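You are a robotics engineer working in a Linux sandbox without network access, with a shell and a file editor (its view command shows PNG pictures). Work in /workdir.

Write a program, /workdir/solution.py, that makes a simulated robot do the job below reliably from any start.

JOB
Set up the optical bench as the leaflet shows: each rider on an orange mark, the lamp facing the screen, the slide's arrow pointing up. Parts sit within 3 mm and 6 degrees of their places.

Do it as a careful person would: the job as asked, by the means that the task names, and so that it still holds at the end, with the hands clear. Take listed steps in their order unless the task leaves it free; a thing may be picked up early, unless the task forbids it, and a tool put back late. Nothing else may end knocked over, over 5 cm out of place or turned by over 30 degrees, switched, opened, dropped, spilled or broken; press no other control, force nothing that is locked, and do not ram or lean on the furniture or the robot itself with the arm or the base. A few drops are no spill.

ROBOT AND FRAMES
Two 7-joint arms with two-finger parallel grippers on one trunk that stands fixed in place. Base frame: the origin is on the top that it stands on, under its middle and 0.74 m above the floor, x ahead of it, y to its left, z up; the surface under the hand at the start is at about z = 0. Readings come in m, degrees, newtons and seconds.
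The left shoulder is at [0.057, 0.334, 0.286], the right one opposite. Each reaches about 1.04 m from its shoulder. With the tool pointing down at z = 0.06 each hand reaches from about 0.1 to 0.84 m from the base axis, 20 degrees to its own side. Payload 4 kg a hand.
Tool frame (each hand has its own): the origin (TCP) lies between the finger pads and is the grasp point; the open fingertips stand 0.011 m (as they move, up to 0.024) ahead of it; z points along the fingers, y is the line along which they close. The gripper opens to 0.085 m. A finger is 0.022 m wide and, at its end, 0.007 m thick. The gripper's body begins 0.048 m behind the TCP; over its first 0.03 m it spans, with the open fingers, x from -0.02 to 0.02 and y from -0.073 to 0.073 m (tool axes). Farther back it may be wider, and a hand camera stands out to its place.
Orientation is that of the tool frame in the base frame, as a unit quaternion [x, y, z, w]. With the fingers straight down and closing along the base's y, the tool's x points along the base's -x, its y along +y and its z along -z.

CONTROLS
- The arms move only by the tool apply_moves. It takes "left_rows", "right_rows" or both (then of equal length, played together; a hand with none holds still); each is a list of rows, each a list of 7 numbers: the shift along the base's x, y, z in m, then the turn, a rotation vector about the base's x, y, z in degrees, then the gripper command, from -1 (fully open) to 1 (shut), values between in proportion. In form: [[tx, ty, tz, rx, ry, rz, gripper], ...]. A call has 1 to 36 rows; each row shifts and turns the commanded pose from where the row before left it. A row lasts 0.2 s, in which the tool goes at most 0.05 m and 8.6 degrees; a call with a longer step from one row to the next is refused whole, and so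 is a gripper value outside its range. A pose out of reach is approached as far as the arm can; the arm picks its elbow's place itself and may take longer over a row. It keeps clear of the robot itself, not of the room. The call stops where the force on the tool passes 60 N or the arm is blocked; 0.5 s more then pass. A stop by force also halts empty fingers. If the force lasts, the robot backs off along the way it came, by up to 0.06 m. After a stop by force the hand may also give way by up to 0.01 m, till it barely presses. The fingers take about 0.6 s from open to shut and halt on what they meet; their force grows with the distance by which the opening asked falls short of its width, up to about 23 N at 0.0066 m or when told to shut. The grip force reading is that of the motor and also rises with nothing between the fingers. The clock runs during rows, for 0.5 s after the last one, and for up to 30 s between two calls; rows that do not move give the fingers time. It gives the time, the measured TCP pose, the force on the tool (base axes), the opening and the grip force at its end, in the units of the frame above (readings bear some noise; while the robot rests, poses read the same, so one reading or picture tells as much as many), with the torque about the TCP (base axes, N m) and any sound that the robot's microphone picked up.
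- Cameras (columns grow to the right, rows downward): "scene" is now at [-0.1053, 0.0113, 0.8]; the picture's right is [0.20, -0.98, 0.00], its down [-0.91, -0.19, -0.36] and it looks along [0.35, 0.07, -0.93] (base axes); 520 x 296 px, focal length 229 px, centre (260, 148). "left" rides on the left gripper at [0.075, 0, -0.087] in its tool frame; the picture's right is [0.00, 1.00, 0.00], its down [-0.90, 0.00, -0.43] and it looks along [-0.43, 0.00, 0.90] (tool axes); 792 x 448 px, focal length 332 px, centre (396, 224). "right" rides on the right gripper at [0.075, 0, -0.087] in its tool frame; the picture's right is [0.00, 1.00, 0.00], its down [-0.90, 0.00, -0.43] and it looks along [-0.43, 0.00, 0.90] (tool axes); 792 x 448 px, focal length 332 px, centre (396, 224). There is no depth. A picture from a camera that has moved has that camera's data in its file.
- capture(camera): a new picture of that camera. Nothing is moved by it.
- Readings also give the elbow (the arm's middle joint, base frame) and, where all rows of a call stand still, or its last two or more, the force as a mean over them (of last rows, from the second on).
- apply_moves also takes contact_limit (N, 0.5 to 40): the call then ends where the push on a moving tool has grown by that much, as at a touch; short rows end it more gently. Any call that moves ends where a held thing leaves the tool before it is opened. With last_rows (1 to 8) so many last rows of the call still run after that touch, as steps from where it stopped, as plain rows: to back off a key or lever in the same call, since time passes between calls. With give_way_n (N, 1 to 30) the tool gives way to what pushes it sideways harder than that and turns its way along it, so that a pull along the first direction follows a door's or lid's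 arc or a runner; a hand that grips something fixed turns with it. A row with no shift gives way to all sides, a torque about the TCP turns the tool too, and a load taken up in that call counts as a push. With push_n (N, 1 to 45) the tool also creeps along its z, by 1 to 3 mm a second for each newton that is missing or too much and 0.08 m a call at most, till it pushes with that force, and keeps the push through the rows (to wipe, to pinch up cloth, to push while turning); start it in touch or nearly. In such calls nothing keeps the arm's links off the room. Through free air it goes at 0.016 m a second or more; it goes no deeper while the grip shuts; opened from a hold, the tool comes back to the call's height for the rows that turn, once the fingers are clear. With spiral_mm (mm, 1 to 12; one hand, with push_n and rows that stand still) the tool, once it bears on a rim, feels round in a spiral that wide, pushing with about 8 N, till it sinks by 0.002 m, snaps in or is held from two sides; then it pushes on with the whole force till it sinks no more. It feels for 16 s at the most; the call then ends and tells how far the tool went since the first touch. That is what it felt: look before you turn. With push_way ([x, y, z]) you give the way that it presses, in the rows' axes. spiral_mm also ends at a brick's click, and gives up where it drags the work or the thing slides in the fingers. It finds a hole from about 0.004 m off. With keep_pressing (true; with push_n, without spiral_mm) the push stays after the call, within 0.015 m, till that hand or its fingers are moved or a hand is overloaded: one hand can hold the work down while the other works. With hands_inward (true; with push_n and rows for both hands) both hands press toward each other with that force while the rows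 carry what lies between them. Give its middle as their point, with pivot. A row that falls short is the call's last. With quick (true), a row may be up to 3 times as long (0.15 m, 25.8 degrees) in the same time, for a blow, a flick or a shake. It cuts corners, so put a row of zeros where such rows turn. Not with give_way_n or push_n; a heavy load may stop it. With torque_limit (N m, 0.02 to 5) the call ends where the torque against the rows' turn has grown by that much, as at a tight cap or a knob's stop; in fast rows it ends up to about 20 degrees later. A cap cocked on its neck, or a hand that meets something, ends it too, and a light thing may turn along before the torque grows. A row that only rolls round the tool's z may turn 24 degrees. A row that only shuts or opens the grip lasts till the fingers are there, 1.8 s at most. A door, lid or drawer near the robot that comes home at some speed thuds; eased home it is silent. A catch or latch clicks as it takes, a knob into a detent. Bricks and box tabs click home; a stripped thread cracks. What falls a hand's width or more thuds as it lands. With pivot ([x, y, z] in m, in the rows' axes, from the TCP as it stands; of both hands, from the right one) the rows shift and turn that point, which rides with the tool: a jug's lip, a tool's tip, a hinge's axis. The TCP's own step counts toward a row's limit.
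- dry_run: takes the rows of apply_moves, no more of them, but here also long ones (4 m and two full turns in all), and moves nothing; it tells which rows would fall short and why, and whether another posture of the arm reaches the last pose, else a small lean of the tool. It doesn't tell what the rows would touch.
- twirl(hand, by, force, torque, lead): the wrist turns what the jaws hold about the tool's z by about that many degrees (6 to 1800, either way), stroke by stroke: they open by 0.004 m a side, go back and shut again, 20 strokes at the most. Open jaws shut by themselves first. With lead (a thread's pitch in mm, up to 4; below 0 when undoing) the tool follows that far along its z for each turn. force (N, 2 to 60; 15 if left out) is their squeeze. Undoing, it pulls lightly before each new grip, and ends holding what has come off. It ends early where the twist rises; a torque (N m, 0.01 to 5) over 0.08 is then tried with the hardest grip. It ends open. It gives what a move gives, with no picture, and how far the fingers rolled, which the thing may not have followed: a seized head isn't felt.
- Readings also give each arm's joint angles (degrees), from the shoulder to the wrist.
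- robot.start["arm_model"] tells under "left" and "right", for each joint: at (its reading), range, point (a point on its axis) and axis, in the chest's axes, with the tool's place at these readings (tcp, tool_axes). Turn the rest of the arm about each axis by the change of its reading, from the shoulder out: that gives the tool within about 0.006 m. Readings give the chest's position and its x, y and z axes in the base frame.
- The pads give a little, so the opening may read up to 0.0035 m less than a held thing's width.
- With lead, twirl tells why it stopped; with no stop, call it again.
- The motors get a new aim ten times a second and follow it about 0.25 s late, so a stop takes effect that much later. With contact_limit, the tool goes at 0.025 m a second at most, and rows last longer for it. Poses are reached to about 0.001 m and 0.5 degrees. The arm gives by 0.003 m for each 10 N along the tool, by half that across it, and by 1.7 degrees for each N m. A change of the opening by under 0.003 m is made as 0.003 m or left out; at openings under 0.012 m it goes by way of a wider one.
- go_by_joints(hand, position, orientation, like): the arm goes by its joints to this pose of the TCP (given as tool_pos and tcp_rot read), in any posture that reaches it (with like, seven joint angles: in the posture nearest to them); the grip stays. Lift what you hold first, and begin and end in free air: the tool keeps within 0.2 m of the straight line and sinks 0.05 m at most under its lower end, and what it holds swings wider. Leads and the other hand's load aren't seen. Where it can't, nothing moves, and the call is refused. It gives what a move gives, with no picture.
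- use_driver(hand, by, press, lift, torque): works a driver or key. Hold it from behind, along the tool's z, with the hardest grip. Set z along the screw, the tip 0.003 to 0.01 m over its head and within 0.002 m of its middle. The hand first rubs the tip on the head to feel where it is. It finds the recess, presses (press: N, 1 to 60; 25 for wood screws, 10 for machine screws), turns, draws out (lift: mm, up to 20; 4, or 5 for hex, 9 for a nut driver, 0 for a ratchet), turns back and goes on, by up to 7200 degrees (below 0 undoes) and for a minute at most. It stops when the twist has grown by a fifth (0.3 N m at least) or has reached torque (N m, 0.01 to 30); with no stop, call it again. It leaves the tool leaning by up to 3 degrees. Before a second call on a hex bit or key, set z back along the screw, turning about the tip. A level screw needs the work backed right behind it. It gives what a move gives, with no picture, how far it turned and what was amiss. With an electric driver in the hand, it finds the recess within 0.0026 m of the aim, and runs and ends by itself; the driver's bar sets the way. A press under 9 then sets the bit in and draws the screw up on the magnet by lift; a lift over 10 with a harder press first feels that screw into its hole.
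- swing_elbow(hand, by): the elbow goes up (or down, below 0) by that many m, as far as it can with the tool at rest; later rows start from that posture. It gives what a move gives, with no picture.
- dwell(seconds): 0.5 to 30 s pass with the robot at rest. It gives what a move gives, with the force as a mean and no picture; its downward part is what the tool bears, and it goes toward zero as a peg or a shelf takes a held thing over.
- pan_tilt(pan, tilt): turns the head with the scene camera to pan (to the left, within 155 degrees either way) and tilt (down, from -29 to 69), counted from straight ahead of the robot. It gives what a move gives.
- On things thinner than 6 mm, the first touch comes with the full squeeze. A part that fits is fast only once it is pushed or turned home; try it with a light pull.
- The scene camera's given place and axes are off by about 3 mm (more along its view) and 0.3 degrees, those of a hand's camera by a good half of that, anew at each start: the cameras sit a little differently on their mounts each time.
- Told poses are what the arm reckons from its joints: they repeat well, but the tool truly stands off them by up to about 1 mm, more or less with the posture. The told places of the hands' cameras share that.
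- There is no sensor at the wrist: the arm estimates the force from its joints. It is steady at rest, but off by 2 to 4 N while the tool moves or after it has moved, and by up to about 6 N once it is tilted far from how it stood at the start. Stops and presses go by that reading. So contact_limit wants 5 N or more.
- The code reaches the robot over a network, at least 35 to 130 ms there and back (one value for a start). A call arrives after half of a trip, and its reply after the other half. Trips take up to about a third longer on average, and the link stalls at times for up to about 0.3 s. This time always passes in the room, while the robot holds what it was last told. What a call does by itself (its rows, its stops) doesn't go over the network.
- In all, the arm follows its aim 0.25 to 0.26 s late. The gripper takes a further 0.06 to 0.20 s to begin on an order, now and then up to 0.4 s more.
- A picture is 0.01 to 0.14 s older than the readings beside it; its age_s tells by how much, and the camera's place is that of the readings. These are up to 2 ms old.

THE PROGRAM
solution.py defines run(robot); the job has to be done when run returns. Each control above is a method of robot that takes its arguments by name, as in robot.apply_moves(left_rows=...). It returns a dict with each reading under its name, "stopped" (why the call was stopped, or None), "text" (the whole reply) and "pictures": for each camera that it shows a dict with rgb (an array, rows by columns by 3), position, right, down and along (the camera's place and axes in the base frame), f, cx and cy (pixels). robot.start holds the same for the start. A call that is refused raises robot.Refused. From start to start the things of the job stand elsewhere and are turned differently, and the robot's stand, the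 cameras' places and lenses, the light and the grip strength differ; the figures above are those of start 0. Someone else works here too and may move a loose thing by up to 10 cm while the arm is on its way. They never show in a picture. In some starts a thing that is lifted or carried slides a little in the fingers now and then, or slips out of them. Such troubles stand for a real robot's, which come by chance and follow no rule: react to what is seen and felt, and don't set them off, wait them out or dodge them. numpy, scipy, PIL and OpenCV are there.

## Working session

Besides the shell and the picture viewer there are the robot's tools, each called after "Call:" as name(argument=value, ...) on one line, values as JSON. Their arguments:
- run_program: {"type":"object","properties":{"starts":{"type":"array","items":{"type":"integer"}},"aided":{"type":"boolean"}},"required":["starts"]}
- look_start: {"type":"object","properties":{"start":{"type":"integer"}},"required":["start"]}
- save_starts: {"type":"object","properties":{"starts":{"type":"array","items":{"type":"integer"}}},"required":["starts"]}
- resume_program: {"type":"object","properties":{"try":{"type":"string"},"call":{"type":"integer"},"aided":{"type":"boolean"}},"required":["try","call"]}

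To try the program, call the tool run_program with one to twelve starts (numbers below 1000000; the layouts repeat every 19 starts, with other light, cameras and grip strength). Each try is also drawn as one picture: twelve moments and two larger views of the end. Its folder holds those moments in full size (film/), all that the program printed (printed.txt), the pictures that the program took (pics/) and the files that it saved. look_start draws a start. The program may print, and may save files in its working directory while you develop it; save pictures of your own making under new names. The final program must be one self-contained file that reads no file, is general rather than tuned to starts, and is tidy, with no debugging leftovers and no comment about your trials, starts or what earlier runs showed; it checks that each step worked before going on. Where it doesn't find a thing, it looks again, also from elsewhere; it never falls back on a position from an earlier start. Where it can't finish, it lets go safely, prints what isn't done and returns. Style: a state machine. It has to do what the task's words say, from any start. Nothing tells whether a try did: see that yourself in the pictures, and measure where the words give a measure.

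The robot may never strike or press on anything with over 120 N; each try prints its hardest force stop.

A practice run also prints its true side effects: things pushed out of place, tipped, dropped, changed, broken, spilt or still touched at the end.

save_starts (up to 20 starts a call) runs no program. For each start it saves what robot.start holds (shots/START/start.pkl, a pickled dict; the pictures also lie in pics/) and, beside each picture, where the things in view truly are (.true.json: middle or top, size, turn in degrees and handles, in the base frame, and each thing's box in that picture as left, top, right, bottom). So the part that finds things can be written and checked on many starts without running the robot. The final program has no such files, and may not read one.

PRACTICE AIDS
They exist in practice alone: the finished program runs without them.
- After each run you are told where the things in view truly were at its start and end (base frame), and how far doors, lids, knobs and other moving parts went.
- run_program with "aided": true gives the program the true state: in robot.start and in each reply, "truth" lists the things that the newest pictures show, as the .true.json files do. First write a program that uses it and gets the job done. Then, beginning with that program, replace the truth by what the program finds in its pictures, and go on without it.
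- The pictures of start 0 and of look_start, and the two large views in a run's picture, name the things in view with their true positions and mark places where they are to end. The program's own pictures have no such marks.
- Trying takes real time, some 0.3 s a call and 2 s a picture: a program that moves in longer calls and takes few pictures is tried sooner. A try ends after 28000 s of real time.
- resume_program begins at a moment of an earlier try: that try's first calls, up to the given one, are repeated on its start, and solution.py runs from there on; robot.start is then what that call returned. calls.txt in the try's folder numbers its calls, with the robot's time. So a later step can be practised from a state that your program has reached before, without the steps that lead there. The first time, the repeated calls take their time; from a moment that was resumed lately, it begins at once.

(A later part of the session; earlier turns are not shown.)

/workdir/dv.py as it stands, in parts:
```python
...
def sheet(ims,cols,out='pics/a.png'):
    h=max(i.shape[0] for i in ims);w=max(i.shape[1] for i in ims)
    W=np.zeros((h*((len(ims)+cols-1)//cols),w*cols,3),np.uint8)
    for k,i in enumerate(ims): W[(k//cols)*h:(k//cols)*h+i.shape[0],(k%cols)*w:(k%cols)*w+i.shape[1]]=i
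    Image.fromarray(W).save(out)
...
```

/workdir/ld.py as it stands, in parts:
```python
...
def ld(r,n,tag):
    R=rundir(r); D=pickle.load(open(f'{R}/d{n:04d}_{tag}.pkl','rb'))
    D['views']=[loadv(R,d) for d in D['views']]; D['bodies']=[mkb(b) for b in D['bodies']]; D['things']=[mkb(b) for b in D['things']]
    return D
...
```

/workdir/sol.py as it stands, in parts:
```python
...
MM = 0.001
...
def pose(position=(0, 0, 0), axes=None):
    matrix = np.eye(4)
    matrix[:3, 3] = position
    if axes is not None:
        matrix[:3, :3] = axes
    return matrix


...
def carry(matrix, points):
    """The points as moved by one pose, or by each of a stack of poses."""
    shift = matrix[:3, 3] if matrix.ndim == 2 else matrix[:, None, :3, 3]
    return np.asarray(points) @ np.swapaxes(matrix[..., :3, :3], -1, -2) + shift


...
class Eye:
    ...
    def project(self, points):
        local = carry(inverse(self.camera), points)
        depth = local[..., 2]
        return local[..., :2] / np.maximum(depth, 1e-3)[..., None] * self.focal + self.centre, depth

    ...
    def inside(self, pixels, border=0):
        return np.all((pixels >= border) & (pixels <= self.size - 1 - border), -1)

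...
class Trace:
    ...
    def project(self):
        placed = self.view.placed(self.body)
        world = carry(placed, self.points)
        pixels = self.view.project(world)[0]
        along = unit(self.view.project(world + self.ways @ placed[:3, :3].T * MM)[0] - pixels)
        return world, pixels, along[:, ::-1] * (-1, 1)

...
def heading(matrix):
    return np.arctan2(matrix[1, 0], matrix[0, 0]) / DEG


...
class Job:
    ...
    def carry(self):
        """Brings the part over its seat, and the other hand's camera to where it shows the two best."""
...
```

```bash
cd /workdir; sed -n '470,476p;499,505p' runs/020_start17/calls.txt | cut -c1-600; python sh.py 020_start17 469:f 498:f 527:f 555:f; ls runs/020_start17 | grep -v "pkl\|snap"; ls runs/020_start17/film
```

```text
470 1389.6 s apply_moves
471 1393.4 s apply_moves
472 1395.5 s apply_moves
473 1396.7 s apply_moves
474 1398.4 s apply_moves
475 1400.0 s apply_moves
476 1402.4 s apply_moves
499 1512.2 s apply_moves
500 1516.0 s apply_moves
501 1518.2 s apply_moves
502 1519.3 s apply_moves
503 1521.5 s apply_moves
504 1523.1 s apply_moves
505 1525.4 s apply_moves
calls.txt
film
film.png
log.txt
pics
printed.txt
solution.py
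00_0s.png
01_71s.png
02_148s.png
03_260s.png
04_382s.png
05_532s.png
06_662s.png
07_913s.png
08_1261s.png
09_1559s.png
10_1827s.png
11_2111s.png
```

View /workdir/pics/a.png

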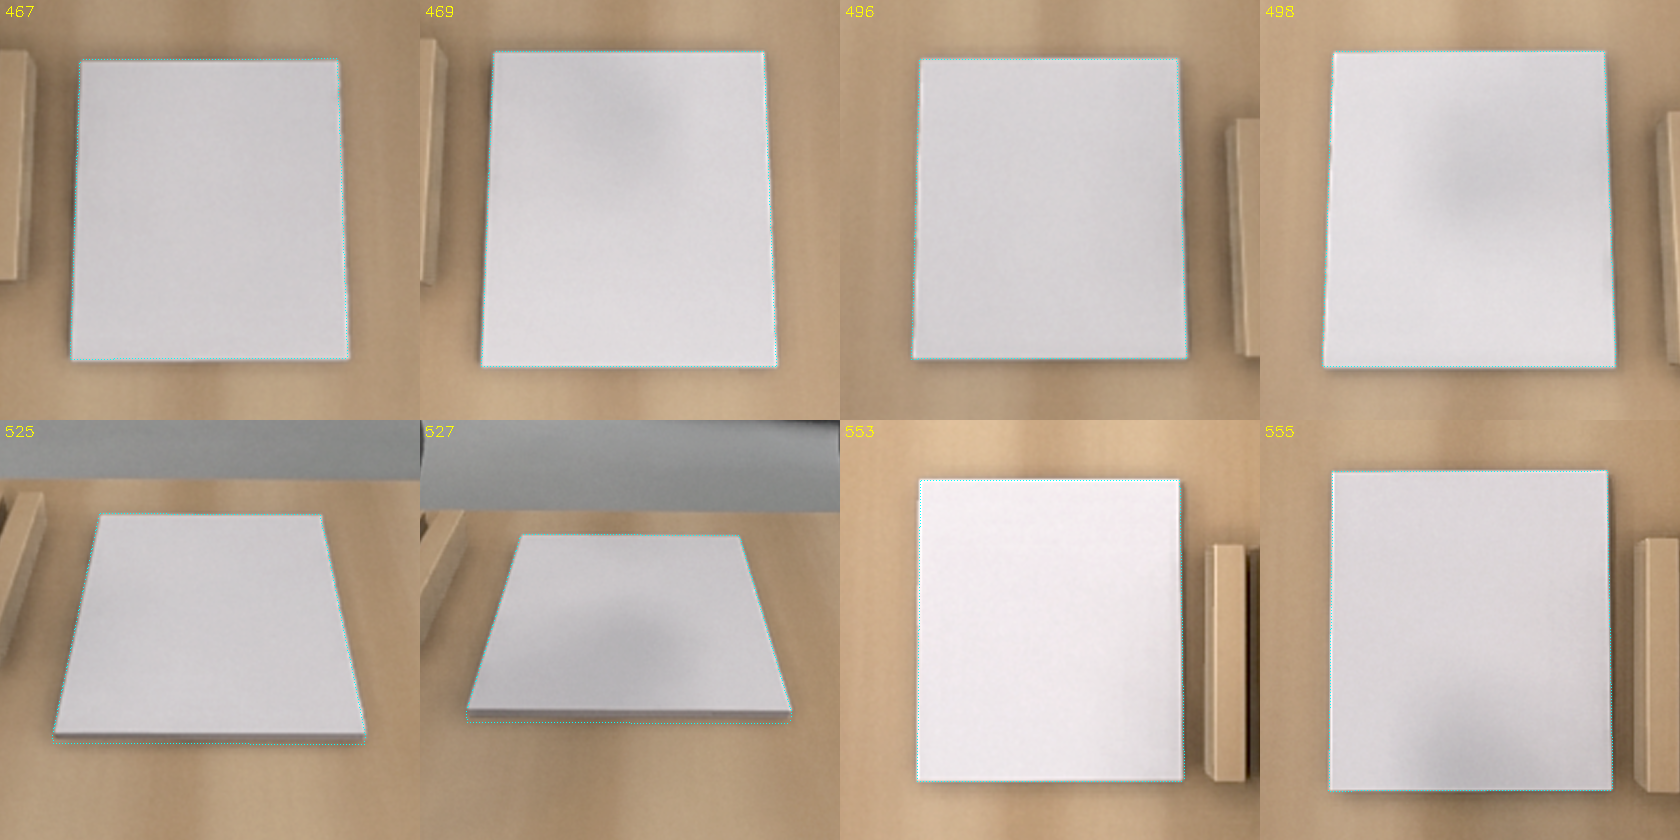

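```bash
cd /workdir; cat src/d_finding.py; cat ld.py
```

```text
# ---------------------------------------------------------------- finding things

PLAN_STEP = 3 * MM
HOLE_FLOOR = 4 * MM
SUPPORTS = ("board", "rail")
CLUTTER = {Paint.ORANGE: 0.07, Paint.BLUE: 0.53}
ANY_TURNS = np.array([facing((0, 0, 0), way, (0.3, 0.5, 0.8))[:3, :3] @ spin(Z * angle * DEG)
                      for way in spread_directions(110) for angle in range(0, 360, 20)])
UPRIGHT_TURNS = spin(np.outer(np.arange(0, 360, 5) * DEG, Z))


def tally(views, points, paint, known, grown=1, least=1):
    votes = np.array([view.votes(points, paint, known, grown) for view in views])
    return votes.sum(0) / np.maximum(np.count_nonzero(votes, 0) + 0.5, least)


def plan_points(height):
    return lattice(*(np.arange(*WORK_AREA[:, k], PLAN_STEP) for k in (0, 1)), [height])[:, :, 0]


def sweep(views, known, probes, headings):
    """The upright pose at which the probes (paint, point in mm, weight) score best, and that score from 0 to 1."""
    plans = {(paint, height): tally(views, plan_points(height * MM), paint, known, 3).astype(np.float32)
             for paint, height in {(paint, point[2]) for paint, point, _ in probes}}
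    best = (-np.inf, None)
    for heading in headings:
        total = 0
        for paint, point, weight in probes:
            plan, shift = plans[paint, point[2]], spin(Z * heading * DEG) @ point * MM / PLAN_STEP
            total = total + weight * cv2.warpAffine(plan, np.array([[1, 0, -shift[1]], [0, 1, -shift[0]]]), plan.shape[::-1])
        total = cv2.GaussianBlur(total, (0, 0), 1)
        if total.max() > best[0]:
            cell = np.array(np.unravel_index(total.argmax(), total.shape))
            best = (total.max(), upright((*(WORK_AREA[0] + cell * PLAN_STEP), 0), heading))
    return best[1], best[0] / sum(abs(weight) for *_, weight in probes)


def drifts(views, point):
    return {view: freedom(pose(point), 1.0, 0.15) for view in views}


def find_leaflet(views):
    probes = [(Paint.MIXED, (z * 0.536, y, z), 1) for z in (8, 70, 140) for y in (-200, -100, 0, 100, 200)]
    probes += [(Paint.MIXED, (-6, y, 0), -1) for y in (-200, -100, 0, 100, 200)]
    probes += [(Paint.MIXED, (z * 0.536, y, z), -1.5) for z in (8, 70) for y in (-222, 222)]
    found, score = sweep(views, [], probes, range(-60, 61, 2))
    return Body("leaflet", leaflet_shape(), found) if score > 0.3 else None


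def find_marks(views, known, rail):
    """Where the four orange marks are along the rail."""
    along = np.arange(-190, 190, 0.5)
    strips = lattice(along, [-33, -31, -29, -27, 27, 29, 31, 33], [24])[:, :, 0] * MM
    profile = np.maximum(tally(views, carry(rail.pose, strips), Paint.ORANGE, known) + 0.5, 0).mean(1)
    marks = []
    for _ in range(4):
        near = np.abs(along - along[ndimage.uniform_filter1d(profile, 20).argmax()]) < 14
        if profile[near].max() < 0.3:
            return None
        marks.append(np.average(along[near], weights=profile[near]) * MM)
        profile[near] = 0
    return sorted(marks)


def find_rail(views, known):
    """The rail and its marks, or None."""
    probes = [(Paint.ORANGE, (x, y, 24), weight) for y in (-30, 30)
              for x, weight in ((-192, -0.4), (-170, 1), (-148, -0.4), (148, -0.4), (170, 1), (192, -0.4))]
    probes += [(Paint.RED, (-207, 0, 42), 1), (Paint.RED, (207, 0, 42), -0.5), (Paint.BLACK, (207, 0, 42), 0.5)]
    found, score = sweep(views, known, probes, np.arange(0, 360, 1.5))
    rail = Body("rail", rail_shape((-0.17, 0.17)), found)
    for _ in range(2):
        Fit({rail: FLAT_ON_TABLE.freedom(rail, 5)}, views, known, drifts(views, rail.middle)).run((6, 4, 3, 2))
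        marks = find_marks(views, known, rail)
        if score < 0.35 or marks is None:
            return None
        rail.shape = rail_shape(marks)
    return rail, marks


def find_boards(views, known):
    rim = [(100 * side, y) for side in (-1, 1) for y in (-100, 0, 100)] + [(x, 130 * side) for side in (-1, 1) for x in (-70, 0, 70)]
    probes = [(Paint.WOOD, (x * scale, y * scale, 22), weight) for x, y in rim for scale, weight in ((0.95, 1), (1.08, -0.7))]
    boards = []
    for _ in range(2):
        found, score = sweep(views, known + boards, probes, range(0, 180, 3))
        if score > 0.25:
            board = Body("board", board_shape(), found)
            Fit({board: FLAT_ON_TABLE.freedom(board, 8)}, views, known + boards, drifts(views, board.middle)).run()
            boards.append(board)
    return boards


def find_clutter(views, known):
    """Large coloured things that aren't part of the kit: cloth lies low, a stand's foot has a rod above it."""
    found = []
    for paint, height in CLUTTER.items():
        points = plan_points(0.015)
        patches, count = ndimage.label(ndimage.binary_opening(tally(views, points, paint, known) > 0.1, np.ones((11, 11))))
        for k in range(1, count + 1):
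            outline = points[patches == k][:, :2]
            outline = cv2.approxPolyDP(cv2.convexHull(np.float32(outline / MM)), 4, True)[:, 0]
            found.append(Body("clutter", Shape([prism(outline, 2, (0, height / MM), Paint.MIXED)], 8 * MM), np.eye(4)))
    return found


def find_walls(views, known):
    """Walls are taken to rise wherever the table top ends, ahead of the robot and to its right."""
    walls, outward = [], np.arange(0.5, 0.9, 0.004)
    for heading, across in ((0, np.arange(-0.55, 0.6, 0.01)), (-90, np.arange(0.1, 0.55, 0.01))):
        points, steps = carry(turn(Z, heading), lattice(outward, across, [0])[:, :, 0]), []
        for view in views:
            tone = np.log(sample(view.colour, view.project(points)[0]) + 6)
            tone[view.votes(points, Paint.WHITE, known) == 0] = np.nan
            steps.append(length(tone[4:] - tone[:-4]))
        steps = np.ma.masked_invalid(np.hstack(steps))
        edge = outward[2:-2][np.argmax(np.ma.median(steps, 1).filled(0) * ramp(steps.count(1), 10, 30))]
        walls.append(Body("wall", Shape([box((edge / MM, 1200), (-1000, 1000), (0, 1200), Paint.MIXED)]), turn(Z, heading)))
    return walls


def painted_spots(views, known, kind, around=None, reach=0.17):
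    """Middles of the compact places where the views agree on the kind's paint, the fullest first."""
    step = 5 * MM
    low, high = WORK_AREA if around is None else np.clip([around[:2] - reach, around[:2] + reach], *WORK_AREA)
    points = lattice(np.arange(low[0], high[0], step), np.arange(low[1], high[1], step), np.arange(0.003, 0.1, step))
    mass = np.maximum(tally(views, points, kind.paint, known, 3, 2.5) - 0.35, 0)
    heaps = ndimage.gaussian_filter(mass, 2, mode="constant")
    heaps -= 3 * ndimage.uniform_filter(heaps, (33, 33, 1), mode="nearest")
    points, heaps, mass = points[mass > 0], heaps[mass > 0], mass[mass > 0]
    while heaps.max(initial=0) > 0.004:
        spot = points[heaps.argmax()]
        done = length(points - spot) < 0.025
        for _ in range(3):
            near = length(points - spot) < kind.shape.radius + step
            spot = np.average(points[near], 0, mass[near])
        heaps[done | (length(points - spot) < kind.shape.radius + step)] = 0
        yield spot


def colour_match(body, guesses, views, known):
    """For each guess of the body's pose: the area (mm2 a view) that has the right paint, less that which hasn't."""
    directions, points, paints = body.shape.aspects
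    total, count = np.zeros(len(guesses)), 0
    for view in views:
        placed = guesses if body.hand is None else view.tools[body.hand] @ guesses
        toward = np.einsum("kij,ki->kj", placed[:, :3, :3], view.camera[:3, 3] - carry(placed, [body.shape.middle])[:, 0])
        aspect = (toward @ directions.T).argmax(1)
        world = carry(placed.astype(np.float32), points[aspect])
        count += view.inside(view.project(world[0, 0])[0])
        for paint in set(np.unique(paints[np.unique(aspect)])) - UNPAINTED:
            own = paints[aspect] == paint
            columns = own.any(0)
            total += np.sum(view.votes(world[:, columns], paint, known) * own[:, columns], 1) * 9
    return total / max(count, 1)


def floor_under(points, known, rim):
    """The height of the table, board or rail under each point, with the outlines widened by rim."""
    floor = np.zeros(points.shape[:-1])
    for body in (b for b in known if b.name in SUPPORTS):
        local = carry(inverse(body.pose), points)
        for high in (solid.corners.max(0) for solid in body.shape.solids[:2]):
            floor = np.maximum(floor, (np.abs(local[..., :2]) < high[:2] + rim).all(-1) * high[2])
    return floor


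def unrest(shape, guesses, known):
    """How far each pose is from resting on the table, the rail, a board, or in a board's hole."""
    points = carry(guesses, shape.skin[::1 + len(shape.skin) // 200])
    floor = floor_under(points, known, -3 * MM)
    lowest = carry(guesses, shape.corners)[..., 2].min(1)
    gap = np.abs(np.minimum((points[..., 2] - floor).min(1), lowest))
    in_hole = (Paint.METAL in shape.paints) & (guesses[:, 2, 2] > 0.99) & floor.any(1)
    return np.maximum(np.where(in_hole, np.minimum(gap, np.abs(lowest - HOLE_FLOOR)), gap) - 2.5 * MM, 0)


def climb(body, guesses, score, leeway, sizes):
    """Improves the best guesses by trial and error, and returns the body at the best one."""
    random = np.random.default_rng(0)
    guesses = guesses[np.argsort(-score(guesses))[:24]]
    for size in sizes:
        trials = leeway.nudged(body.shape, np.tile(guesses, (288 // len(guesses), 1, 1)), size, random)
        trials = np.concatenate([guesses, trials])
        scores = score(trials).reshape(-1, len(guesses))
        winners = scores.argmax(0) * len(guesses) + np.arange(len(guesses))
        guesses = trials[winners[np.argsort(-scores.max(0))[:max(2, len(guesses) * 2 // 3)]]]
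    return body.at(guesses[0], body.hand)


@dataclass
class Sighting:
    """A fitted body, how well its edges and its paints bear it out (each up to 1), and how much of it showed."""
    body: Body
    support: float = 0
    match: float = 0
    shown: int = 0
    evidence: float = 0
    stem_evidence: float = 0
    unrest: float = 0

    @property
    def merit(self):
        return self.support + min(self.match, 2 * self.support) / 2 - min(self.unrest / MM, 12) / 30

    @property
    def absent(self):
        return self.shown > 25 and self.support < 0.3 and self.match < 0.05


def judge(body, result, views, known):
    area = 9 * np.count_nonzero(body.shape.aspects[2]) / len(body.shape.aspects[2])
    match = colour_match(body, body.pose[None], views, [other for other in known if other is not body])[0] / area
    return Sighting(body, result.support(body), match, result.shown(body), result.evidence(body) + 40 * match,
                    result.evidence(body, 15 * MM))


def settle(body, views, known, leeway, size, reaches=(6, 4, 3, 2, 2)):
    """A copy of the body, fitted to the edges near its pose. The last view sets the frame."""
    body, middle = body.at(body.pose, body.hand), carry(views[-1].placed(body), body.shape.middle)
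    result = Fit({body: leeway.freedom(body, size)}, views, known, drifts(views[:-1], middle))
    return judge(body, result.run(reaches), views, known)


def about_middle(body, motion):
    return body.at(body.pose @ pose(body.shape.middle) @ motion @ pose(-body.shape.middle), body.hand)


def rolled(sighting, views, known, leeway, span):
    """The sighting or, of a round part (whose round fits at any turn), one that is turned to where its stem shows."""
    body, (points, ways), score = sighting.body, STEM.edge_points, 0
    if not KINDS[body.name].girth or not span:
        return sighting
    guesses = body.pose @ poses(BEAM[:3, 3], spin(np.outer(np.arange(-span, span) * DEG, X))) @ inverse(BEAM)
    for view in views:
        placed, tone = view.tools.get(body.hand, np.eye(4)) @ guesses, view.light ** (0.5 / GAMMA) * 160
        pixels = view.project(carry(placed, points))[0]
        along = unit(view.project(carry(placed, points + ways * MM))[0] - pixels) * 1.5
        across, lengthwise = (length(sample(tone, pixels + way) - sample(tone, pixels - way))
                              for way in (along[..., ::-1] * (1, -1), along))
        score += np.sum(view.inside(pixels) * (across - lengthwise) / (across + lengthwise + 12), 1)
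    peaks = np.nonzero(score == ndimage.maximum_filter(score, 9))[0]
    turned = [settle(body.at(guesses[k], body.hand), views, known, leeway, 1.5) for k in peaks[np.argsort(-score[peaks])[:3]]]
    best = max(turned, key=lambda s: s.stem_evidence)
    return best if best.stem_evidence > sighting.stem_evidence + 8 else sighting


def righted(body, views, known):
    """The body or, of the slide, the quarter turn whose arrow best fits the views that show its face."""
    if body.name != "slide":
        return body
    points = lattice([0], np.arange(-18, 18.1, 1.5), np.arange(7, 43.1, 1.5)).reshape(-1, 3) * MM
    slips = lattice([0], range(-4, 5), range(-4, 5)).reshape(-1, 1, 3) * MM
    turned, arrow = [about_middle(body, turn(X, angle)) for angle in range(0, 360, 90)], Shape(body.shape.solids[1:])
    masks = np.array([arrow.distance(carry(inverse(other.pose) @ body.pose, points)) < 0 for other in turned])
    scores = np.array([0.08, 0, 0, 0])
    for view in views:
        world = carry(view.placed(body), points + slips)
        pixels, middle = view.project(world)[0], len(slips) // 2
        hidden = view.cast([*known, *view.robot], pixels[middle])[0] < length(world[middle] - view.camera[:3, 3]) - 3 * MM
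        shown = view.inside(pixels[middle]) & ~hidden
        if shown.mean() > 0.7 and abs(view.rays(pixels[middle])[0] @ view.placed(body)[:3, 0]) > 0.25:
            fits = np.corrcoef(masks[:, shown], sample(view.colour, pixels[:, shown]).mean(2))[:4, 4:].max(1)
            scores += fits * (fits.max() > 0.7)
    return turned[scores.argmax()]


def resolved(sighting, views, known, leeway, span):
    """The sighting with the turns settled that the part's outline leaves open."""
    body = righted(sighting.body, views, known)
    if angle_between(body.pose, sighting.body.pose) > 45:
        return settle(body, views, known, leeway, 1.5)
    return rolled(sighting, views, known, leeway, span)


def rested(body, known):
    """The body, tipped onto the steadiest side of its hull that nearly faces down, and set on the floor."""
    sides = ConvexHull(body.shape.corners).equations
    normals = sides[:, :3] @ body.pose[:3, :3].T
    heights = -sides @ np.r_[body.shape.skin.mean(0), 1] + ramp(-normals[:, 2], 0.94, 0)
    axes = Rotation.align_vectors(-Z, normals[heights.argmin()])[0].as_matrix() @ body.pose[:3, :3]
    tipped = pose(body.middle - axes @ body.shape.middle, axes)
    corners = carry(tipped, body.shape.corners)
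    return body.at(shifted(tipped, Z * np.max(floor_under(corners, known, -3 * MM) - corners[:, 2])))


def recognise(name, spot, views, known):
    """The likeliest pose of a part of this kind whose paint is seen at the spot."""
    kind = KINDS[name]
    body, shape = Body(name, kind.shape, np.eye(4)), kind.shape
    views = [v for v in views if v.inside(v.project(spot)[0], 10) and v.cast(v.robot, v.project([spot])[0])[3][0] < 0]
    views = sorted(views, key=lambda v: -length(v.camera[:3, 3] - spot))[-4:]
    if len(views) < 2:
        return Sighting(body)
    heart = shape.aspects[1][shape.aspects[2] == kind.paint].mean(0)

    def score(guesses):
        return colour_match(body, guesses, views, known) - np.minimum(unrest(shape, guesses, known) / MM, 15) * 25

    standing = climb(body, poses(spot - UPRIGHT_TURNS @ heart, UPRIGHT_TURNS), score, STANDING, (6, 5, 3, 2, 1.5))
    lying = climb(body, poses(spot - ANY_TURNS @ heart, ANY_TURNS), score, ANYHOW, (5, 4, 3, 2, 1.5, 1))
    turns = [np.eye(4), *kind.lookalikes]
    standing = [settle(about_middle(standing, motion), views, known, STANDING, 5) for motion in turns if motion[2, 2] > 0.99]
    lying = [settle(about_middle(lying, motion), views, known, ANYHOW, 4) for motion in turns]
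    standing = [resolved(sighting, views, known, STANDING, 0) for sighting in standing]
    lying = [resolved(sighting, views, known, ANYHOW, 180) for sighting in lying]
    resting = [settle(rested(s.body, known), views, known, RESTING, 2) for s in lying]
    for sighting in standing + resting + lying:
        sighting.unrest = unrest(shape, sighting.body.pose[None], known)[0]
    return max(standing + resting + lying, key=lambda s: s.merit - 0.08 * any(s is other for other in lying))


def find_parts(name, count, views, known, around=None):
    found = []
    for spot in itertools.islice(painted_spots(views, known, KINDS[name], around), count + 7):
        sighting = recognise(name, spot, views, known + [s.body for s in found])
        if sighting.merit > 0.55:
            found.append(sighting)
        if sum(s.merit > 0.85 for s in found) >= count:
            break
    return sorted(found, key=lambda s: -s.merit)[:count]


def follow(body, views, known, leeway, convincing, steps=(), possible=lambda found: True):
    """The body fitted anew near its last pose, or at a possible one where it fits clearly better.

    convincing: the support that spares a wide search. steps: shifts that it is likely to have made.
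    """
    reaches = (9, 6, 4, 3, 2, 2)
    span = 45 * (leeway is not PINCHED)
    near = resolved(settle(body, views, known, leeway, 1.5, reaches), views, known, leeway, span)
    if near.support > convincing:
        return near
    random, copies = np.random.default_rng(1), np.tile(body.pose, (300, 1, 1))
    guesses = np.concatenate([leeway.nudged(body.shape, copies, size, random) for size in (3, 6, 12)])
    best = climb(body, guesses, lambda trials: colour_match(body, trials, views, known), leeway, (4, 3, 2, 1.5, 1))
    starts = [body, *(body.at(shifted(body.pose, step), body.hand) for step in steps)]
    starts += [about_middle(best, motion) for motion in [np.eye(4), *KINDS[body.name].lookalikes]]

    def gain(sighting):
        found = sighting.body
        leap = min(length(found.middle - body.middle) / MM, 25) / 3 + 20 * (angle_between(found.pose, body.pose) > 60)
        return (sighting.evidence - near.evidence - leap) * possible(found)

    far = max((settle(start, views, known, leeway, 4, reaches) for start in starts), key=gain)
    return resolved(far, views, known, leeway, span) if gain(far) > 5 else near


def between_pads(held, width):
    """Whether some of the part lies between the pads."""
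    points = carry(held.pose, held.shape.skin) - Z * (finger_advance(width) - 18 * MM)
    return np.all(np.abs(points) < (13 * MM, width / 2 + 2 * MM, 20 * MM), 1).any()


def squared(held, rolls):
    """The held part, turned about the TCP until its faces, or the axis of its round, lie along the pads."""
    closing = held.pose[1, :3]
    ideal = unit(closing * ((0, 1, 1) if rolls else np.abs(closing) == np.abs(closing).max()))
    return held.at(pose(axes=spin(np.cross(held.pose[:3, :3] @ ideal, Y))) @ held.pose, held.hand)
from dv import *
import glob,sys,time
def mkb(t):
    n,p,h,so=t
    return Body(n,KINDS[n].shape if so is None else Shape([Solid(c,Paint(q)) for c,q in so[0]],so[1]),p,h)
def rundir(r): return r if r.startswith('/') else sorted(glob.glob(f'/workdir/runs/{r}*'))[0] if isinstance(r,str) else r
def loadv(R,d):
    caps=[int(l.split()[0]) for l in open(R+'/calls.txt') if l.strip().endswith('capture')]
    F=sorted((x for x in glob.glob(R+'/pics/*.png') if not x.split('/')[-1].startswith('000')),key=lambda x:int(x.split('/')[-1].split('_')[0]))
    f=F[d['k'] if 'k' in d else caps.index(d['n'])][:-4]; assert f.endswith(d['hand']),(f,d['n']); p=json.load(open(f+'.json')); p['rgb']=np.array(Image.open(f+'.png').convert('RGB'))
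    if 'f' not in p: print(p.keys())
    h=d['hand']; robot=[Body('hand',hand_at(d['widths'][k]),np.eye(4),k) for k in HANDS]+arm_bodies(OTHER[h],d['joints'],d['tools'][OTHER[h]])+TRUNK
    v=View(p,d['camera'],d['tools'],robot).balance(d['bal']); v.hand=h; v.n=d['n']; return v
def ld(r,n,tag):
    R=rundir(r); D=pickle.load(open(f'{R}/d{n:04d}_{tag}.pkl','rb'))
    D['views']=[loadv(R,d) for d in D['views']]; D['bodies']=[mkb(b) for b in D['bodies']]; D['things']=[mkb(b) for b in D['things']]
    return D
def others(D,bodies): return [t for t in D['things'] if not any(t.name==b.name and b.hand is None and length(t.middle-b.middle)<0.015 for b in bodies)]
```

```bash
cd /workdir; cat src/c_vision.py
```

```text
# ---------------------------------------------------------------- pictures

WORK_AREA = np.array([[-0.05, -0.68], [0.70, 0.68]])
TABLE_GREY = 130
GAMMA = 2.2
COARSE = 4
FOCUS_RADIUS = 0.065
UNPAINTED = {Paint.NONE, Paint.METAL, Paint.ROBOT, Paint.MIXED}
MISTAKEN = {(Paint.METAL, Paint.WHITE), (Paint.BLACK, Paint.SMOKE), (Paint.SMOKE, Paint.BLACK),
            (Paint.BLUE, Paint.SMOKE), (Paint.GREEN, Paint.SMOKE)}


class Eye:
    """A hand's camera at some pose, with the robot as it stands at that moment."""

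    def __init__(self, picture, camera, tools, robot):
        self.camera, self.tools, self.robot = camera, tools, robot
        self.focal, self.centre = picture["f"], np.array([picture["cx"], picture["cy"]]) - 0.5
        self.size = np.array(picture["rgb"].shape[1::-1])

    def placed(self, body):
        return body.pose if body.hand is None else self.tools[body.hand] @ body.pose

    def project(self, points):
        local = carry(inverse(self.camera), points)
        depth = local[..., 2]
        return local[..., :2] / np.maximum(depth, 1e-3)[..., None] * self.focal + self.centre, depth

    def rays(self, pixels):
        flat = (np.asarray(pixels, float) - self.centre) / self.focal
        return unit(np.c_[flat, np.ones(len(flat))]) @ self.camera[:3, :3].T

    def on_level(self, pixels, height):
        rays, eye = self.rays(pixels), self.camera[:3, 3]
        return eye + rays * ((height - eye[2]) / np.minimum(rays[:, 2], -1e-3))[:, None]

    def inside(self, pixels, border=0):
        return np.all((pixels >= border) & (pixels <= self.size - 1 - border), -1)

    def cast(self, bodies, pixels):
        """Per pixel: distance, paint, normal and index of the nearest of the bodies (-1 for none)."""
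        rays, count = self.rays(pixels), len(pixels)
        depth, paint, normal, which = np.full(count, np.inf), np.zeros(count, int), np.zeros((count, 3)), np.full(count, -1)
        for k, body in enumerate(bodies):
            placed = self.placed(body)
            toward = carry(placed, body.shape.middle) - self.camera[:3, 3]
            if toward @ toward - np.max(rays @ toward, initial=0) ** 2 > body.shape.radius ** 2:
                continue
            found = body.shape.cast(carry(inverse(placed), self.camera[:3, 3]), rays @ placed[:3, :3])
            nearer = found[0] < depth
            depth[nearer], paint[nearer], which[nearer] = found[0][nearer], found[1][nearer], k
            normal[nearer] = found[2][nearer] @ placed[:3, :3].T
        return depth, paint, normal, which


class View(Eye):
    """A picture, with its colours balanced on the grey table top."""

    def __init__(self, picture, camera, tools, robot):
        super().__init__(picture, camera, tools, robot)
        self.colour = picture["rgb"].astype(np.float32)
        self._likeness, self._covers = {}, {}

    def table_colour(self):
        pixels = lattice(np.arange(0, self.size[0], 8), np.arange(0, self.size[1], 8)).reshape(-1, 2)
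        colours = sample(self.colour, pixels)[in_work_area(self.on_level(pixels, 0))]
        colours = colours[colours[:, 1] > 0.6 * np.median(colours[:, 1])]
        tints, tint = np.log((colours[:, ::2] + 3) / (colours[:, 1:2] + 3)), np.zeros(2)
        for width in (0.35, 0.15, 0.08, 0.08):
            near = length(tints - tint) <= max(width, np.percentile(length(tints - tint), 10))
            tint = np.median(tints[near], 0)
        return np.median(colours[near], 0)

    def balance(self, table_colour):
        self.colour *= np.float32(TABLE_GREY / table_colour)
        return self

    @cached_property
    def light(self):
        """The picture in linear light, where a blurred edge is steepest at its true place."""
        return cv2.GaussianBlur(((self.colour + 4) / 100) ** np.float32(GAMMA), (0, 0), 0.6)

    def likeness(self, paint):
        if paint not in self._likeness:
            self._likeness[paint] = paint_likeness(self.colour, paint)
        return self._likeness[paint]

    def cover(self, body):
        """Coarse pictures of the body's distance and paint, a little wider than its outline."""
        placed = self.placed(body)
        key = id(body.shape), np.round(placed, 3).tobytes()
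        if key not in self._covers:
            pixels = lattice(np.arange(0, self.size[1], COARSE), np.arange(0, self.size[0], COARSE))[..., ::-1]
            depth, paint = (a.reshape(pixels.shape[:2]) for a in self.cast([body], pixels.reshape(-1, 2))[:2])
            self._covers[key] = (ndimage.minimum_filter(depth.astype(np.float32), 3),
                                 [ndimage.maximum_filter(paint == p, 3) for p in np.unique(paint)[1:]],
                                 np.unique(paint)[1:])
        return self._covers[key]

    def sight(self, paint, known):
        """Per coarse pixel: how far off something with this paint could be told from the known things."""
        reach = np.full(-(-self.size[::-1] // COARSE), 9, np.float32)
        for body in [*known, *self.robot]:
            depth, patches, paints = self.cover(body)
            reach = np.minimum(reach, depth + 0.012)
            for patch, own in zip(patches, paints):
                if own in (paint, Paint.MIXED, Paint.ROBOT) or (own, paint) in MISTAKEN:
                    reach[patch] = 0
        return reach

    def votes(self, points, paint, known, grown=1):
        """Per point: up to 1 where the picture has the paint, down to -1 where it hasn't, 0 where it can't tell."""
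        pixels, depth = self.project(points)
        told = self.inside(pixels) & (depth > 0.04)
        told &= sample(self.sight(paint, known), pixels / COARSE, cv2.INTER_NEAREST) > length(points - self.camera[:3, 3])
        return told * (2 * sample(cv2.dilate(self.likeness(paint), np.ones((grown, grown))), pixels) - 1)


def in_work_area(points):
    return np.all((points[..., :2] > WORK_AREA[0]) & (points[..., :2] < WORK_AREA[1]), -1)


def sample(image, pixels, blending=cv2.INTER_LINEAR):
    grid = np.asarray(pixels, np.float32).reshape(len(pixels), -1, 2)
    values = cv2.remap(image, grid, None, blending, borderMode=cv2.BORDER_REPLICATE)
    return values.reshape(np.shape(pixels)[:-1] + image.shape[2:])


def ramp(values, start, end):
    return np.clip((values - start) / (end - start), 0, 1)


def paint_likeness(colour, paint):
    """How much each pixel looks like the paint, from 0 to 1. The colours are balanced on the table top."""
    red, green, blue = cv2.split(cv2.GaussianBlur(colour, (0, 0), 0.7) + 6)
    warm, cold, bright = np.log(red / green), np.log(blue / green), np.maximum(np.maximum(red, green), blue)
    tint = np.hypot(warm, cold)
    tests = {
        Paint.RED: [(warm + cold, 0.12, 0.42), (warm, 0.1, 0.25), (cold, -0.5, -0.3)],
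        Paint.GREEN: [(warm, -0.05, -0.35), (cold, -0.05, -0.2)],
        Paint.BLUE: [(cold - warm, 0.2, 0.6), (cold, 0.1, 0.3)],
        Paint.YELLOW: [(cold, -0.45, -0.8), (warm, 0.6, 0.45), (warm, 0.05, 0.15)],
        Paint.ORANGE: [(warm, 0.3, 0.6), (cold, -0.15, -0.45)],
        Paint.WOOD: [(warm - cold, 0.2, 0.42), (warm, 0.5, 0.38), (cold, -0.7, -0.5), (warm, 0.03, 0.12)],
        Paint.BLACK: [(bright, 88, 50), (tint, 0.55, 0.3)],
        Paint.SMOKE: [(bright, 125, 85), (blue, 85, 65), (tint, 0.75, 0.5)],
        Paint.MIXED: [(bright, 130, 175), (tint, 0.32, 0.16)]}
    if paint == Paint.WHITE:
        tinge = np.hypot(cv2.blur(warm, (5, 5)), cv2.blur(cold, (5, 5)))
        plain = (tinge < 0.028) & (bright > 90) & (bright < 195)
        total, share = (cv2.blur(cv2.blur(np.float32(plain * v), (71, 71)), (71, 71)) for v in (bright, 1))
        return ramp(bright - (total + 0.03 * 125) / (share + 0.03), 8, 32) * ramp(tint, 0.34, 0.18)
    return np.prod([ramp(*test) for test in tests[paint]], 0)


# ---------------------------------------------------------------- fitting models to edges

@dataclass(eq=False)
class Freedom:
    """How far a pose may move in a fit: a frame, the spread along and about its axes, and the Freedom it rides on."""
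    frame: np.ndarray
    spread: np.ndarray
    carrier: "Freedom" = None
    step: np.ndarray = field(default_factory=lambda: np.zeros(6))

    def chain(self):
        return [self] + (self.carrier.chain() if self.carrier else [])

    def motion(self):
        own = self.frame @ pose(self.step[:3], spin(self.step[3:])) @ inverse(self.frame)
        return self.carrier.motion() @ own if self.carrier else own

    def slopes(self, points, pulls, parent=np.eye(4)):
        frame = parent @ self.frame
        axes, pivot = frame[:3, :3], frame[:3, 3] + frame[:3, :3] @ self.step[:3]
        return np.c_[pulls @ axes, np.cross(points - pivot, pulls) @ axes]


def freedom(frame, shifts_mm, turns_deg, carrier=None):
    return Freedom(frame, np.r_[np.ones(3) * shifts_mm * MM, np.ones(3) * turns_deg * DEG], carrier)


@dataclass(frozen=True)
class Leeway:
    """How a body tends to move: shifts (mm) and turns (degrees) in its parent's axes, and a roll about its round."""
    shifts: tuple
    turns: tuple
    roll: float = 0

    def freedom(self, body, size):
        free = freedom(pose(body.middle), np.multiply(self.shifts, size), np.multiply(self.turns, size))
        return freedom(body.pose @ BEAM, 0.01, (self.roll * size, 0.01, 0.01), free) if self.roll else free

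    def nudged(self, shape, guesses, size, random):
        """The poses, each moved by a chance amount."""
        shifts, turns, rolls = random.normal(size=(3, len(guesses), 3)) * size
        guesses = guesses @ poses(BEAM[:3, 3], spin(rolls * X * self.roll * DEG)) @ inverse(BEAM)
        axes = spin(turns * self.turns * DEG) @ guesses[:, :3, :3]
        return poses(carry(guesses, [shape.middle])[:, 0] + shifts * self.shifts * MM - axes @ shape.middle, axes)


ANYHOW = Leeway((1, 1, 1), (1.7, 1.7, 1.7))
STANDING = Leeway((1, 1, 1), (0.1, 0.1, 1.2))
RESTING = Leeway((1, 1, 0.4), (0.25, 0.25, 1.2))
FLAT_ON_TABLE = Leeway((1, 1, 0.12), (0.02, 0.02, 0.35))
PINCHED = Leeway((1, 0.15, 1), (0.1, 1.2, 0.1))
ROLLING = Leeway((1, 0.15, 1), (0.1, 1.2, 0.1), 2)


class Trace:
    """The edges of one body that one view shows, and where the picture has them."""

    def __init__(self, view, body, others, fine, focus):
        self.view, self.body = view, body
        self.points, self.ways = body.shape.edge_points
        world, pixels, normals = self.project()
        keep = view.inside(pixels, 5) & (view.project(world)[1] > 0.04)
        if focus is not None:
            keep &= length(world[:, :2] - focus[:2]) < FOCUS_RADIUS
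        bodies = [body] + [b for b in [*others, *view.robot] if b is not body]
        keep[keep] = view.cast(bodies, pixels[keep])[0] > length(world[keep] - view.camera[:3, 3]) - 0.4 * MM
        offsets = np.array([-3, -0.6, 0.6, 3])
        probes = pixels[keep, None] + normals[keep, None] * offsets[:, None]
        depth, paint, facing, which = (a.reshape((-1, 4) + a.shape[1:]) for a in view.cast(bodies, probes.reshape(-1, 2)))
        distance = length(world[keep] - view.camera[:3, 3])[:, None]
        covered = ((which > 0) & (depth < distance + 3 * MM) & (paint == Paint.ROBOT)).any(1)
        if body.name != "hand":
            paint = np.where(paint == Paint.ROBOT, Paint.BLACK, paint)
        outline = paint[:, 1] != paint[:, 2]
        crease = (np.sum(facing[:, 1] * facing[:, 2], 1) < 0.8) & (paint == paint[:, :1]).all(1)
        crease &= (np.sum(facing[:, :2].prod(1), 1) > 0.9) & (np.sum(facing[:, 2:].prod(1), 1) > 0.9)
        use = (outline | crease & fine) & (which[:, 1:3] == 0).any(1) & ~covered
        self.points, self.ways = self.points[keep][use], self.ways[keep][use]
        self.sides, self.outline = paint[use, 1:3], outline[use]
        self.own = which[use, 1:3] == 0
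        self.painted = self.outline & (self.own & (self.sides != Paint.METAL)).any(1)
        self.found = self.normals = self.weight = self.agrees = None

    def project(self):
        placed = self.view.placed(self.body)
        world = carry(placed, self.points)
        pixels = self.view.project(world)[0]
        along = unit(self.view.project(world + self.ways @ placed[:3, :3].T * MM)[0] - pixels)
        return world, pixels, along[:, ::-1] * (-1, 1)

    def search(self, reach):
        """Looks across each edge, up to so many pixels to either side, for the step that its paints predict."""
        _, pixels, self.normals = self.project()
        offsets = np.arange(-reach - 2, reach + 2.1, 0.5)
        line = pixels[:, None] + self.normals[:, None] * offsets[:, None]
        along = self.normals[:, None, ::-1] * (1, -1)
        light = sum(sample(self.view.light, line + along * k) for k in (-1.2, 0, 1.2)) / 3
        tone = light ** (0.5 / GAMMA) * 160
        step, contrast = (length(values[:, 5:-3] - values[:, 3:-5]) for values in (light, tone))
        gate, gated = np.zeros_like(step), np.zeros(len(step), bool)
        for side, sign in ((0, 1), (1, -1)):
            for paint in set(self.sides[self.outline & self.own[:, side], side]) - UNPAINTED:
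                rows = self.outline & self.own[:, side] & (self.sides[:, side] == paint)
                like = sample(self.view.likeness(paint), line[rows])
                gate[rows] = np.maximum(gate[rows], sign * (like[:, :-8] - like[:, 8:]))
                gated |= rows
        vague = (self.own & np.isin(self.sides, (Paint.WHITE, Paint.SMOKE))).any(1)
        gate = np.where(gated[:, None], np.maximum(ramp(gate, -0.02, 0.5), 0.55 * vague[:, None]), 0.6)
        peak = np.zeros_like(step, bool)
        peak[:, 1:-1] = (step[:, 1:-1] >= step[:, :-2]) & (step[:, 1:-1] > step[:, 2:])
        merit = peak * gate * contrast / (contrast + 12) * ramp(contrast, 2, 5)
        best = np.clip((merit * np.exp(-0.5 * (offsets[4:-4] / reach) ** 2)).argmax(1), 1, step.shape[1] - 2)
        rows = np.arange(len(best))
        before, at, after = (step[rows, best + k] for k in (-1, 0, 1))
        between = np.clip((before - after) / np.minimum(before - 2 * at + after, -1e-9) / 2, -1, 1)
        self.found = pixels + self.normals * (offsets[4:-4][best] + between * 0.5)[:, None]
        self.weight = merit[rows, best]

    def misses(self):
        """Distances to the found edges in pixels, the points, and how the distances change as these move."""
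        world = carry(self.view.placed(self.body), self.points)
        pixels, depth = self.view.project(world)
        pulls = np.c_[self.normals * self.view.focal, -np.sum(self.normals * (pixels - self.view.centre), 1)]
        return np.sum(self.normals * (pixels - self.found), 1), world, pulls / depth[:, None] @ self.view.camera[:3, :3].T


class Fit:
    """Moves the bodies in free (body: Freedom) and the cameras in drifting (view: Freedom) onto the edges seen.

    others: bodies that may hide them. focus: a place; if given, only edges near it count.
    """

    def __init__(self, free, views, others=(), drifting=None, focus=None):
        self.free, self.views, self.drifting, self.focus = free, views, drifting or {}, focus
        self.scene = [*free, *(body for body in others if body not in free)]
        self.unknowns = list(dict.fromkeys(link for f in [*free.values(), *self.drifting.values()] for link in f.chain()))
        self.columns = {f: slice(6 * k, 6 * k + 6) for k, f in enumerate(self.unknowns)}
        self.prior = np.concatenate([f.spread for f in self.unknowns]) ** -2
        self.traces, self.information = [], np.diag(self.prior)

    def trace(self, fine):
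        traces = [Trace(view, body, self.scene, fine, self.focus) for view in self.views for body in self.free]
        self.traces = [trace for trace in traces if len(trace.points) > 3]

    def slopes(self, body, view, points, pulls):
        """How far each of the body's points moves along its pull, for a unit step of each unknown."""
        slopes, parent = np.zeros((len(points), len(self.prior))), view.tools.get(body.hand, np.eye(4))
        for link in self.free[body].chain():
            slopes[:, self.columns[link]] = link.slopes(points, pulls, parent)
        return slopes

    def weigh(self, scale):
        """Gathers what the traces tell, and returns the step that fits them best."""
        self.information = np.diag(self.prior)
        gradient = self.prior * np.concatenate([f.step for f in self.unknowns])
        for trace in self.traces:
            miss, world, pulls = trace.misses()
            slopes, drift = self.slopes(trace.body, trace.view, world, pulls), self.drifting.get(trace.view)
            if drift:
                slopes[:, self.columns[drift]] = -drift.slopes(world, pulls)
            weight = trace.weight / (1 + (miss / scale) ** 2) ** 2 / max(1, scale)
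            self.information += slopes.T @ (slopes * weight[:, None])
            gradient += slopes.T @ (miss * weight)
        return np.linalg.solve(self.information, -gradient)

    def run(self, reaches=(9, 6, 4, 3, 2, 2)):
        before, cameras = {b: b.pose for b in self.free}, {v: v.camera for v in self.drifting}
        for k, reach in enumerate(reaches):
            if k % 2 == 0 or reach > 5:
                self.trace(reach <= 3)
            for trace in self.traces:
                trace.search(reach)
            for scale in (reach, reach * 0.6, reach * 0.4):
                change = self.weigh(scale)
                for f in self.unknowns:
                    f.step = f.step + change[self.columns[f]]
                for body, f in self.free.items():
                    body.pose = f.motion() @ before[body]
                for view, f in self.drifting.items():
                    view.camera = f.motion() @ cameras[view]
        for trace in self.traces:
            trace.agrees = (np.abs(trace.misses()[0]) < 1.2) & (trace.weight > 0.15)
        for view, camera in cameras.items():
            view.camera = camera
        return self

    def foresee(self):
        """What a fit would tell if these cameras saw the bodies where they are believed to be."""
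        self.trace(False)
        for trace in self.traces:
            _, trace.found, trace.normals = trace.project()
            dark = np.isin(trace.sides, (Paint.BLACK, Paint.SMOKE)).all(1)
            trace.weight = np.where(trace.painted, 0.3, 0.05) * ~dark
        self.weigh(1)
        return self

    def doubt(self, body, seat):
        """How uncertain it is, level, where the body's lowest corners are against the seat."""
        view, corners = self.views[-1], body.shape.corners
        corners = carry(view.placed(body), corners[corners[:, 2] < body.shape.low[2] + MM])
        points, pulls = np.repeat(corners, 2, 0), np.tile([X, Y], (len(corners), 1))
        rows = self.slopes(body, view, points, pulls) - self.slopes(seat, view, points, pulls)
        return np.sqrt(np.mean(np.sum(rows * np.linalg.solve(self.information, rows.T).T, 1)))

    def shown(self, body):
        """How many points of the body's painted outline the views should show."""
        return sum(np.count_nonzero(t.painted) for t in self.traces if t.body is body)

    def evidence(self, body, below=1):
        """Points of the body's outline, below this height on it, that were found, less those that chance would give."""
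        return sum(np.sum(t.agrees[t.outline & (t.points[:, 2] < below)] - 0.4) for t in self.traces if t.body is body)

    def support(self, body, view=None):
        """The share of the body's painted outline that was found where the model has it."""
        hits = [t.agrees[t.painted] for t in self.traces if t.body is body and view in (None, t.view)]
        return sum(map(np.sum, hits)) / (sum(map(len, hits)) + 2)


def camera_mount(views, hand, told_mount):
    """Where the camera truly sits on the hand, from where it sees that hand's fingers."""
    shape = next(body.shape for body in views[0].robot if body.hand == hand)
    pads, links = Shape(shape.solids[:4], 1.5 * MM), Body("links", Shape(shape.solids[4:]), np.eye(4), hand)
    bare, found = [copy.copy(view) for view in views], [(0.4, told_mount)]
    for view in bare:
        view.robot, view.camera = [links], view.tools[hand] @ told_mount
    for step in lattice(range(-6, 7, 3), range(-6, 7, 3), [0]).reshape(-1, 3) * MM:
        fingers = Body("hand", pads, pose(told_mount[:3, :3] @ step), hand)
        result = Fit({fingers: freedom(told_mount, (2, 2, 3), 0.2)}, bare).run((12, 9, 6, 4, 3, 3, 2, 2))
        found.append((result.support(fingers), inverse(fingers.pose) @ told_mount))
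    return max(found, key=lambda pair: pair[0])[1]
```

```bash
cd /workdir; ls runs/020_start17/*stock.pkl; cat > t39.py <<'E'
from ld import *
import re
R=sys.argv[1]; n=int(sys.argv[2])
D=ld(R,n,'stock')
boards=[b for b in D['things'] if b.name=='board']
for b in boards: print(np.round(b.pose[:3,3]/MM,1), heading(b.pose))
print([ (t['name'],t['centre'],t.get('size'),t['yaw']) for t in D['truth']])
b=boards[int(sys.argv[3])]
ims=[]
for v in D['views']:
    P=carry(b.pose,b.shape.corners); px=v.project(P)[0]
    if not v.inside(px).sum()>=3: continue
    px=np.clip(px,0,v.size); c=(px.min(0)+px.max(0))/2; h=(px.max(0)-px.min(0)).max()/2+10; size=800; s=size/(2*h)
    M=np.array([[s,0,-(c[0]-h)*s],[0,s,-(c[1]-h)*s]])
    im=cv2.warpAffine(np.clip(255*(np.clip(v.colour,0,255)/255.)**0.7,0,255).astype(np.uint8),M,(size,size),flags=cv2.INTER_CUBIC)
    cv2.putText(im,str(v.n),(4,16),0,0.5,(255,255,0)); ims.append(im)
sheet(ims[:4],2)
E
python t39.py 020_start17 463 0
```

```text
runs/020_start17/d0016_stock.pkl
runs/020_start17/d0049_stock.pkl
runs/020_start17/d0073_stock.pkl
runs/020_start17/d0268_stock.pkl
runs/020_start17/d0328_stock.pkl
runs/020_start17/d0464_stock.pkl
runs/020_start17/d0491_stock.pkl
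runs/020_start17/d0522_stock.pkl
runs/020_start17/d0549_stock.pkl
runs/020_start17/d0578_stock.pkl
runs/020_start17/d0605_stock.pkl
runs/020_start17/d0632_stock.pklTraceback (most recent call last):
  File "/workdir/t39.py", line 4, in <module>
    D=ld(R,n,'stock')
  File "/workdir/ld.py", line 15, in ld
    R=rundir(r); D=pickle.load(open(f'{R}/d{n:04d}_{tag}.pkl','rb'))
                               ~~~~^^^^^^^^^^^^^^^^^^^^^^^^^^^^^^^^
FileNotFoundError: [Errno 2] No such file or directory: '/workdir/runs/020_start17/d0463_stock.pkl'
```

```bash
cd /workdir; python t39.py 020_start17 464 0; python t39.py 020_start17 464 1 >/dev/null; cp pics/a.png pics/b.png;  python t39.py 020_start17 464 0 > /dev/null
```

```text
[ 376.2 -166.6    0. ] 84.87505304557403
[304.7 450.3   0. ] 90.1053178846282
[('optical rail', [0.279, 0.124, 0.021], [0.42, 0.07, 0.042], -18.0), ('rider', [0.298, 0.118, 0.051], [0.04, 0.044, 0.05], 162.0), ('rider', [0.118, 0.178, 0.051], [0.04, 0.044, 0.05], -18.0), ('rider', [0.189, 0.154, 0.051], [0.04, 0.044, 0.05], 161.0), ('rider', [0.44, 0.071, 0.051], [0.04, 0.044, 0.05], 162.0), ('ray lamp', [0.12, 0.178, 0.097], [0.056, 0.04, 0.089], -18.0), ('slide frame', [0.189, 0.155, 0.091], [0.018, 0.06, 0.078], -19.0), ('mounted lens', [0.299, 0.118, 0.101], [0.018, 0.056, 0.097], -18.0), ('screen clip', [0.44, 0.071, 0.08], [0.018, 0.09, 0.056], 162.0), ('arrow slide', [0.189, 0.155, 0.121], [0.05, 0.003, 0.05], -109.0), ('white screen', [0.338, 0.414, 0.024], [0.08, 0.003, 0.07], -90.0), ('optics board', [0.376, -0.167, 0.011], [0.2, 0.26, 0.022], -95.0), ('rider board', [0.305, 0.449, 0.017], [0.2, 0.26, 0.034], -90.0), ('retort stand', [0.638, -0.495, 0.25], [0.1, 0.16, 0.5], -90.0)]
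```

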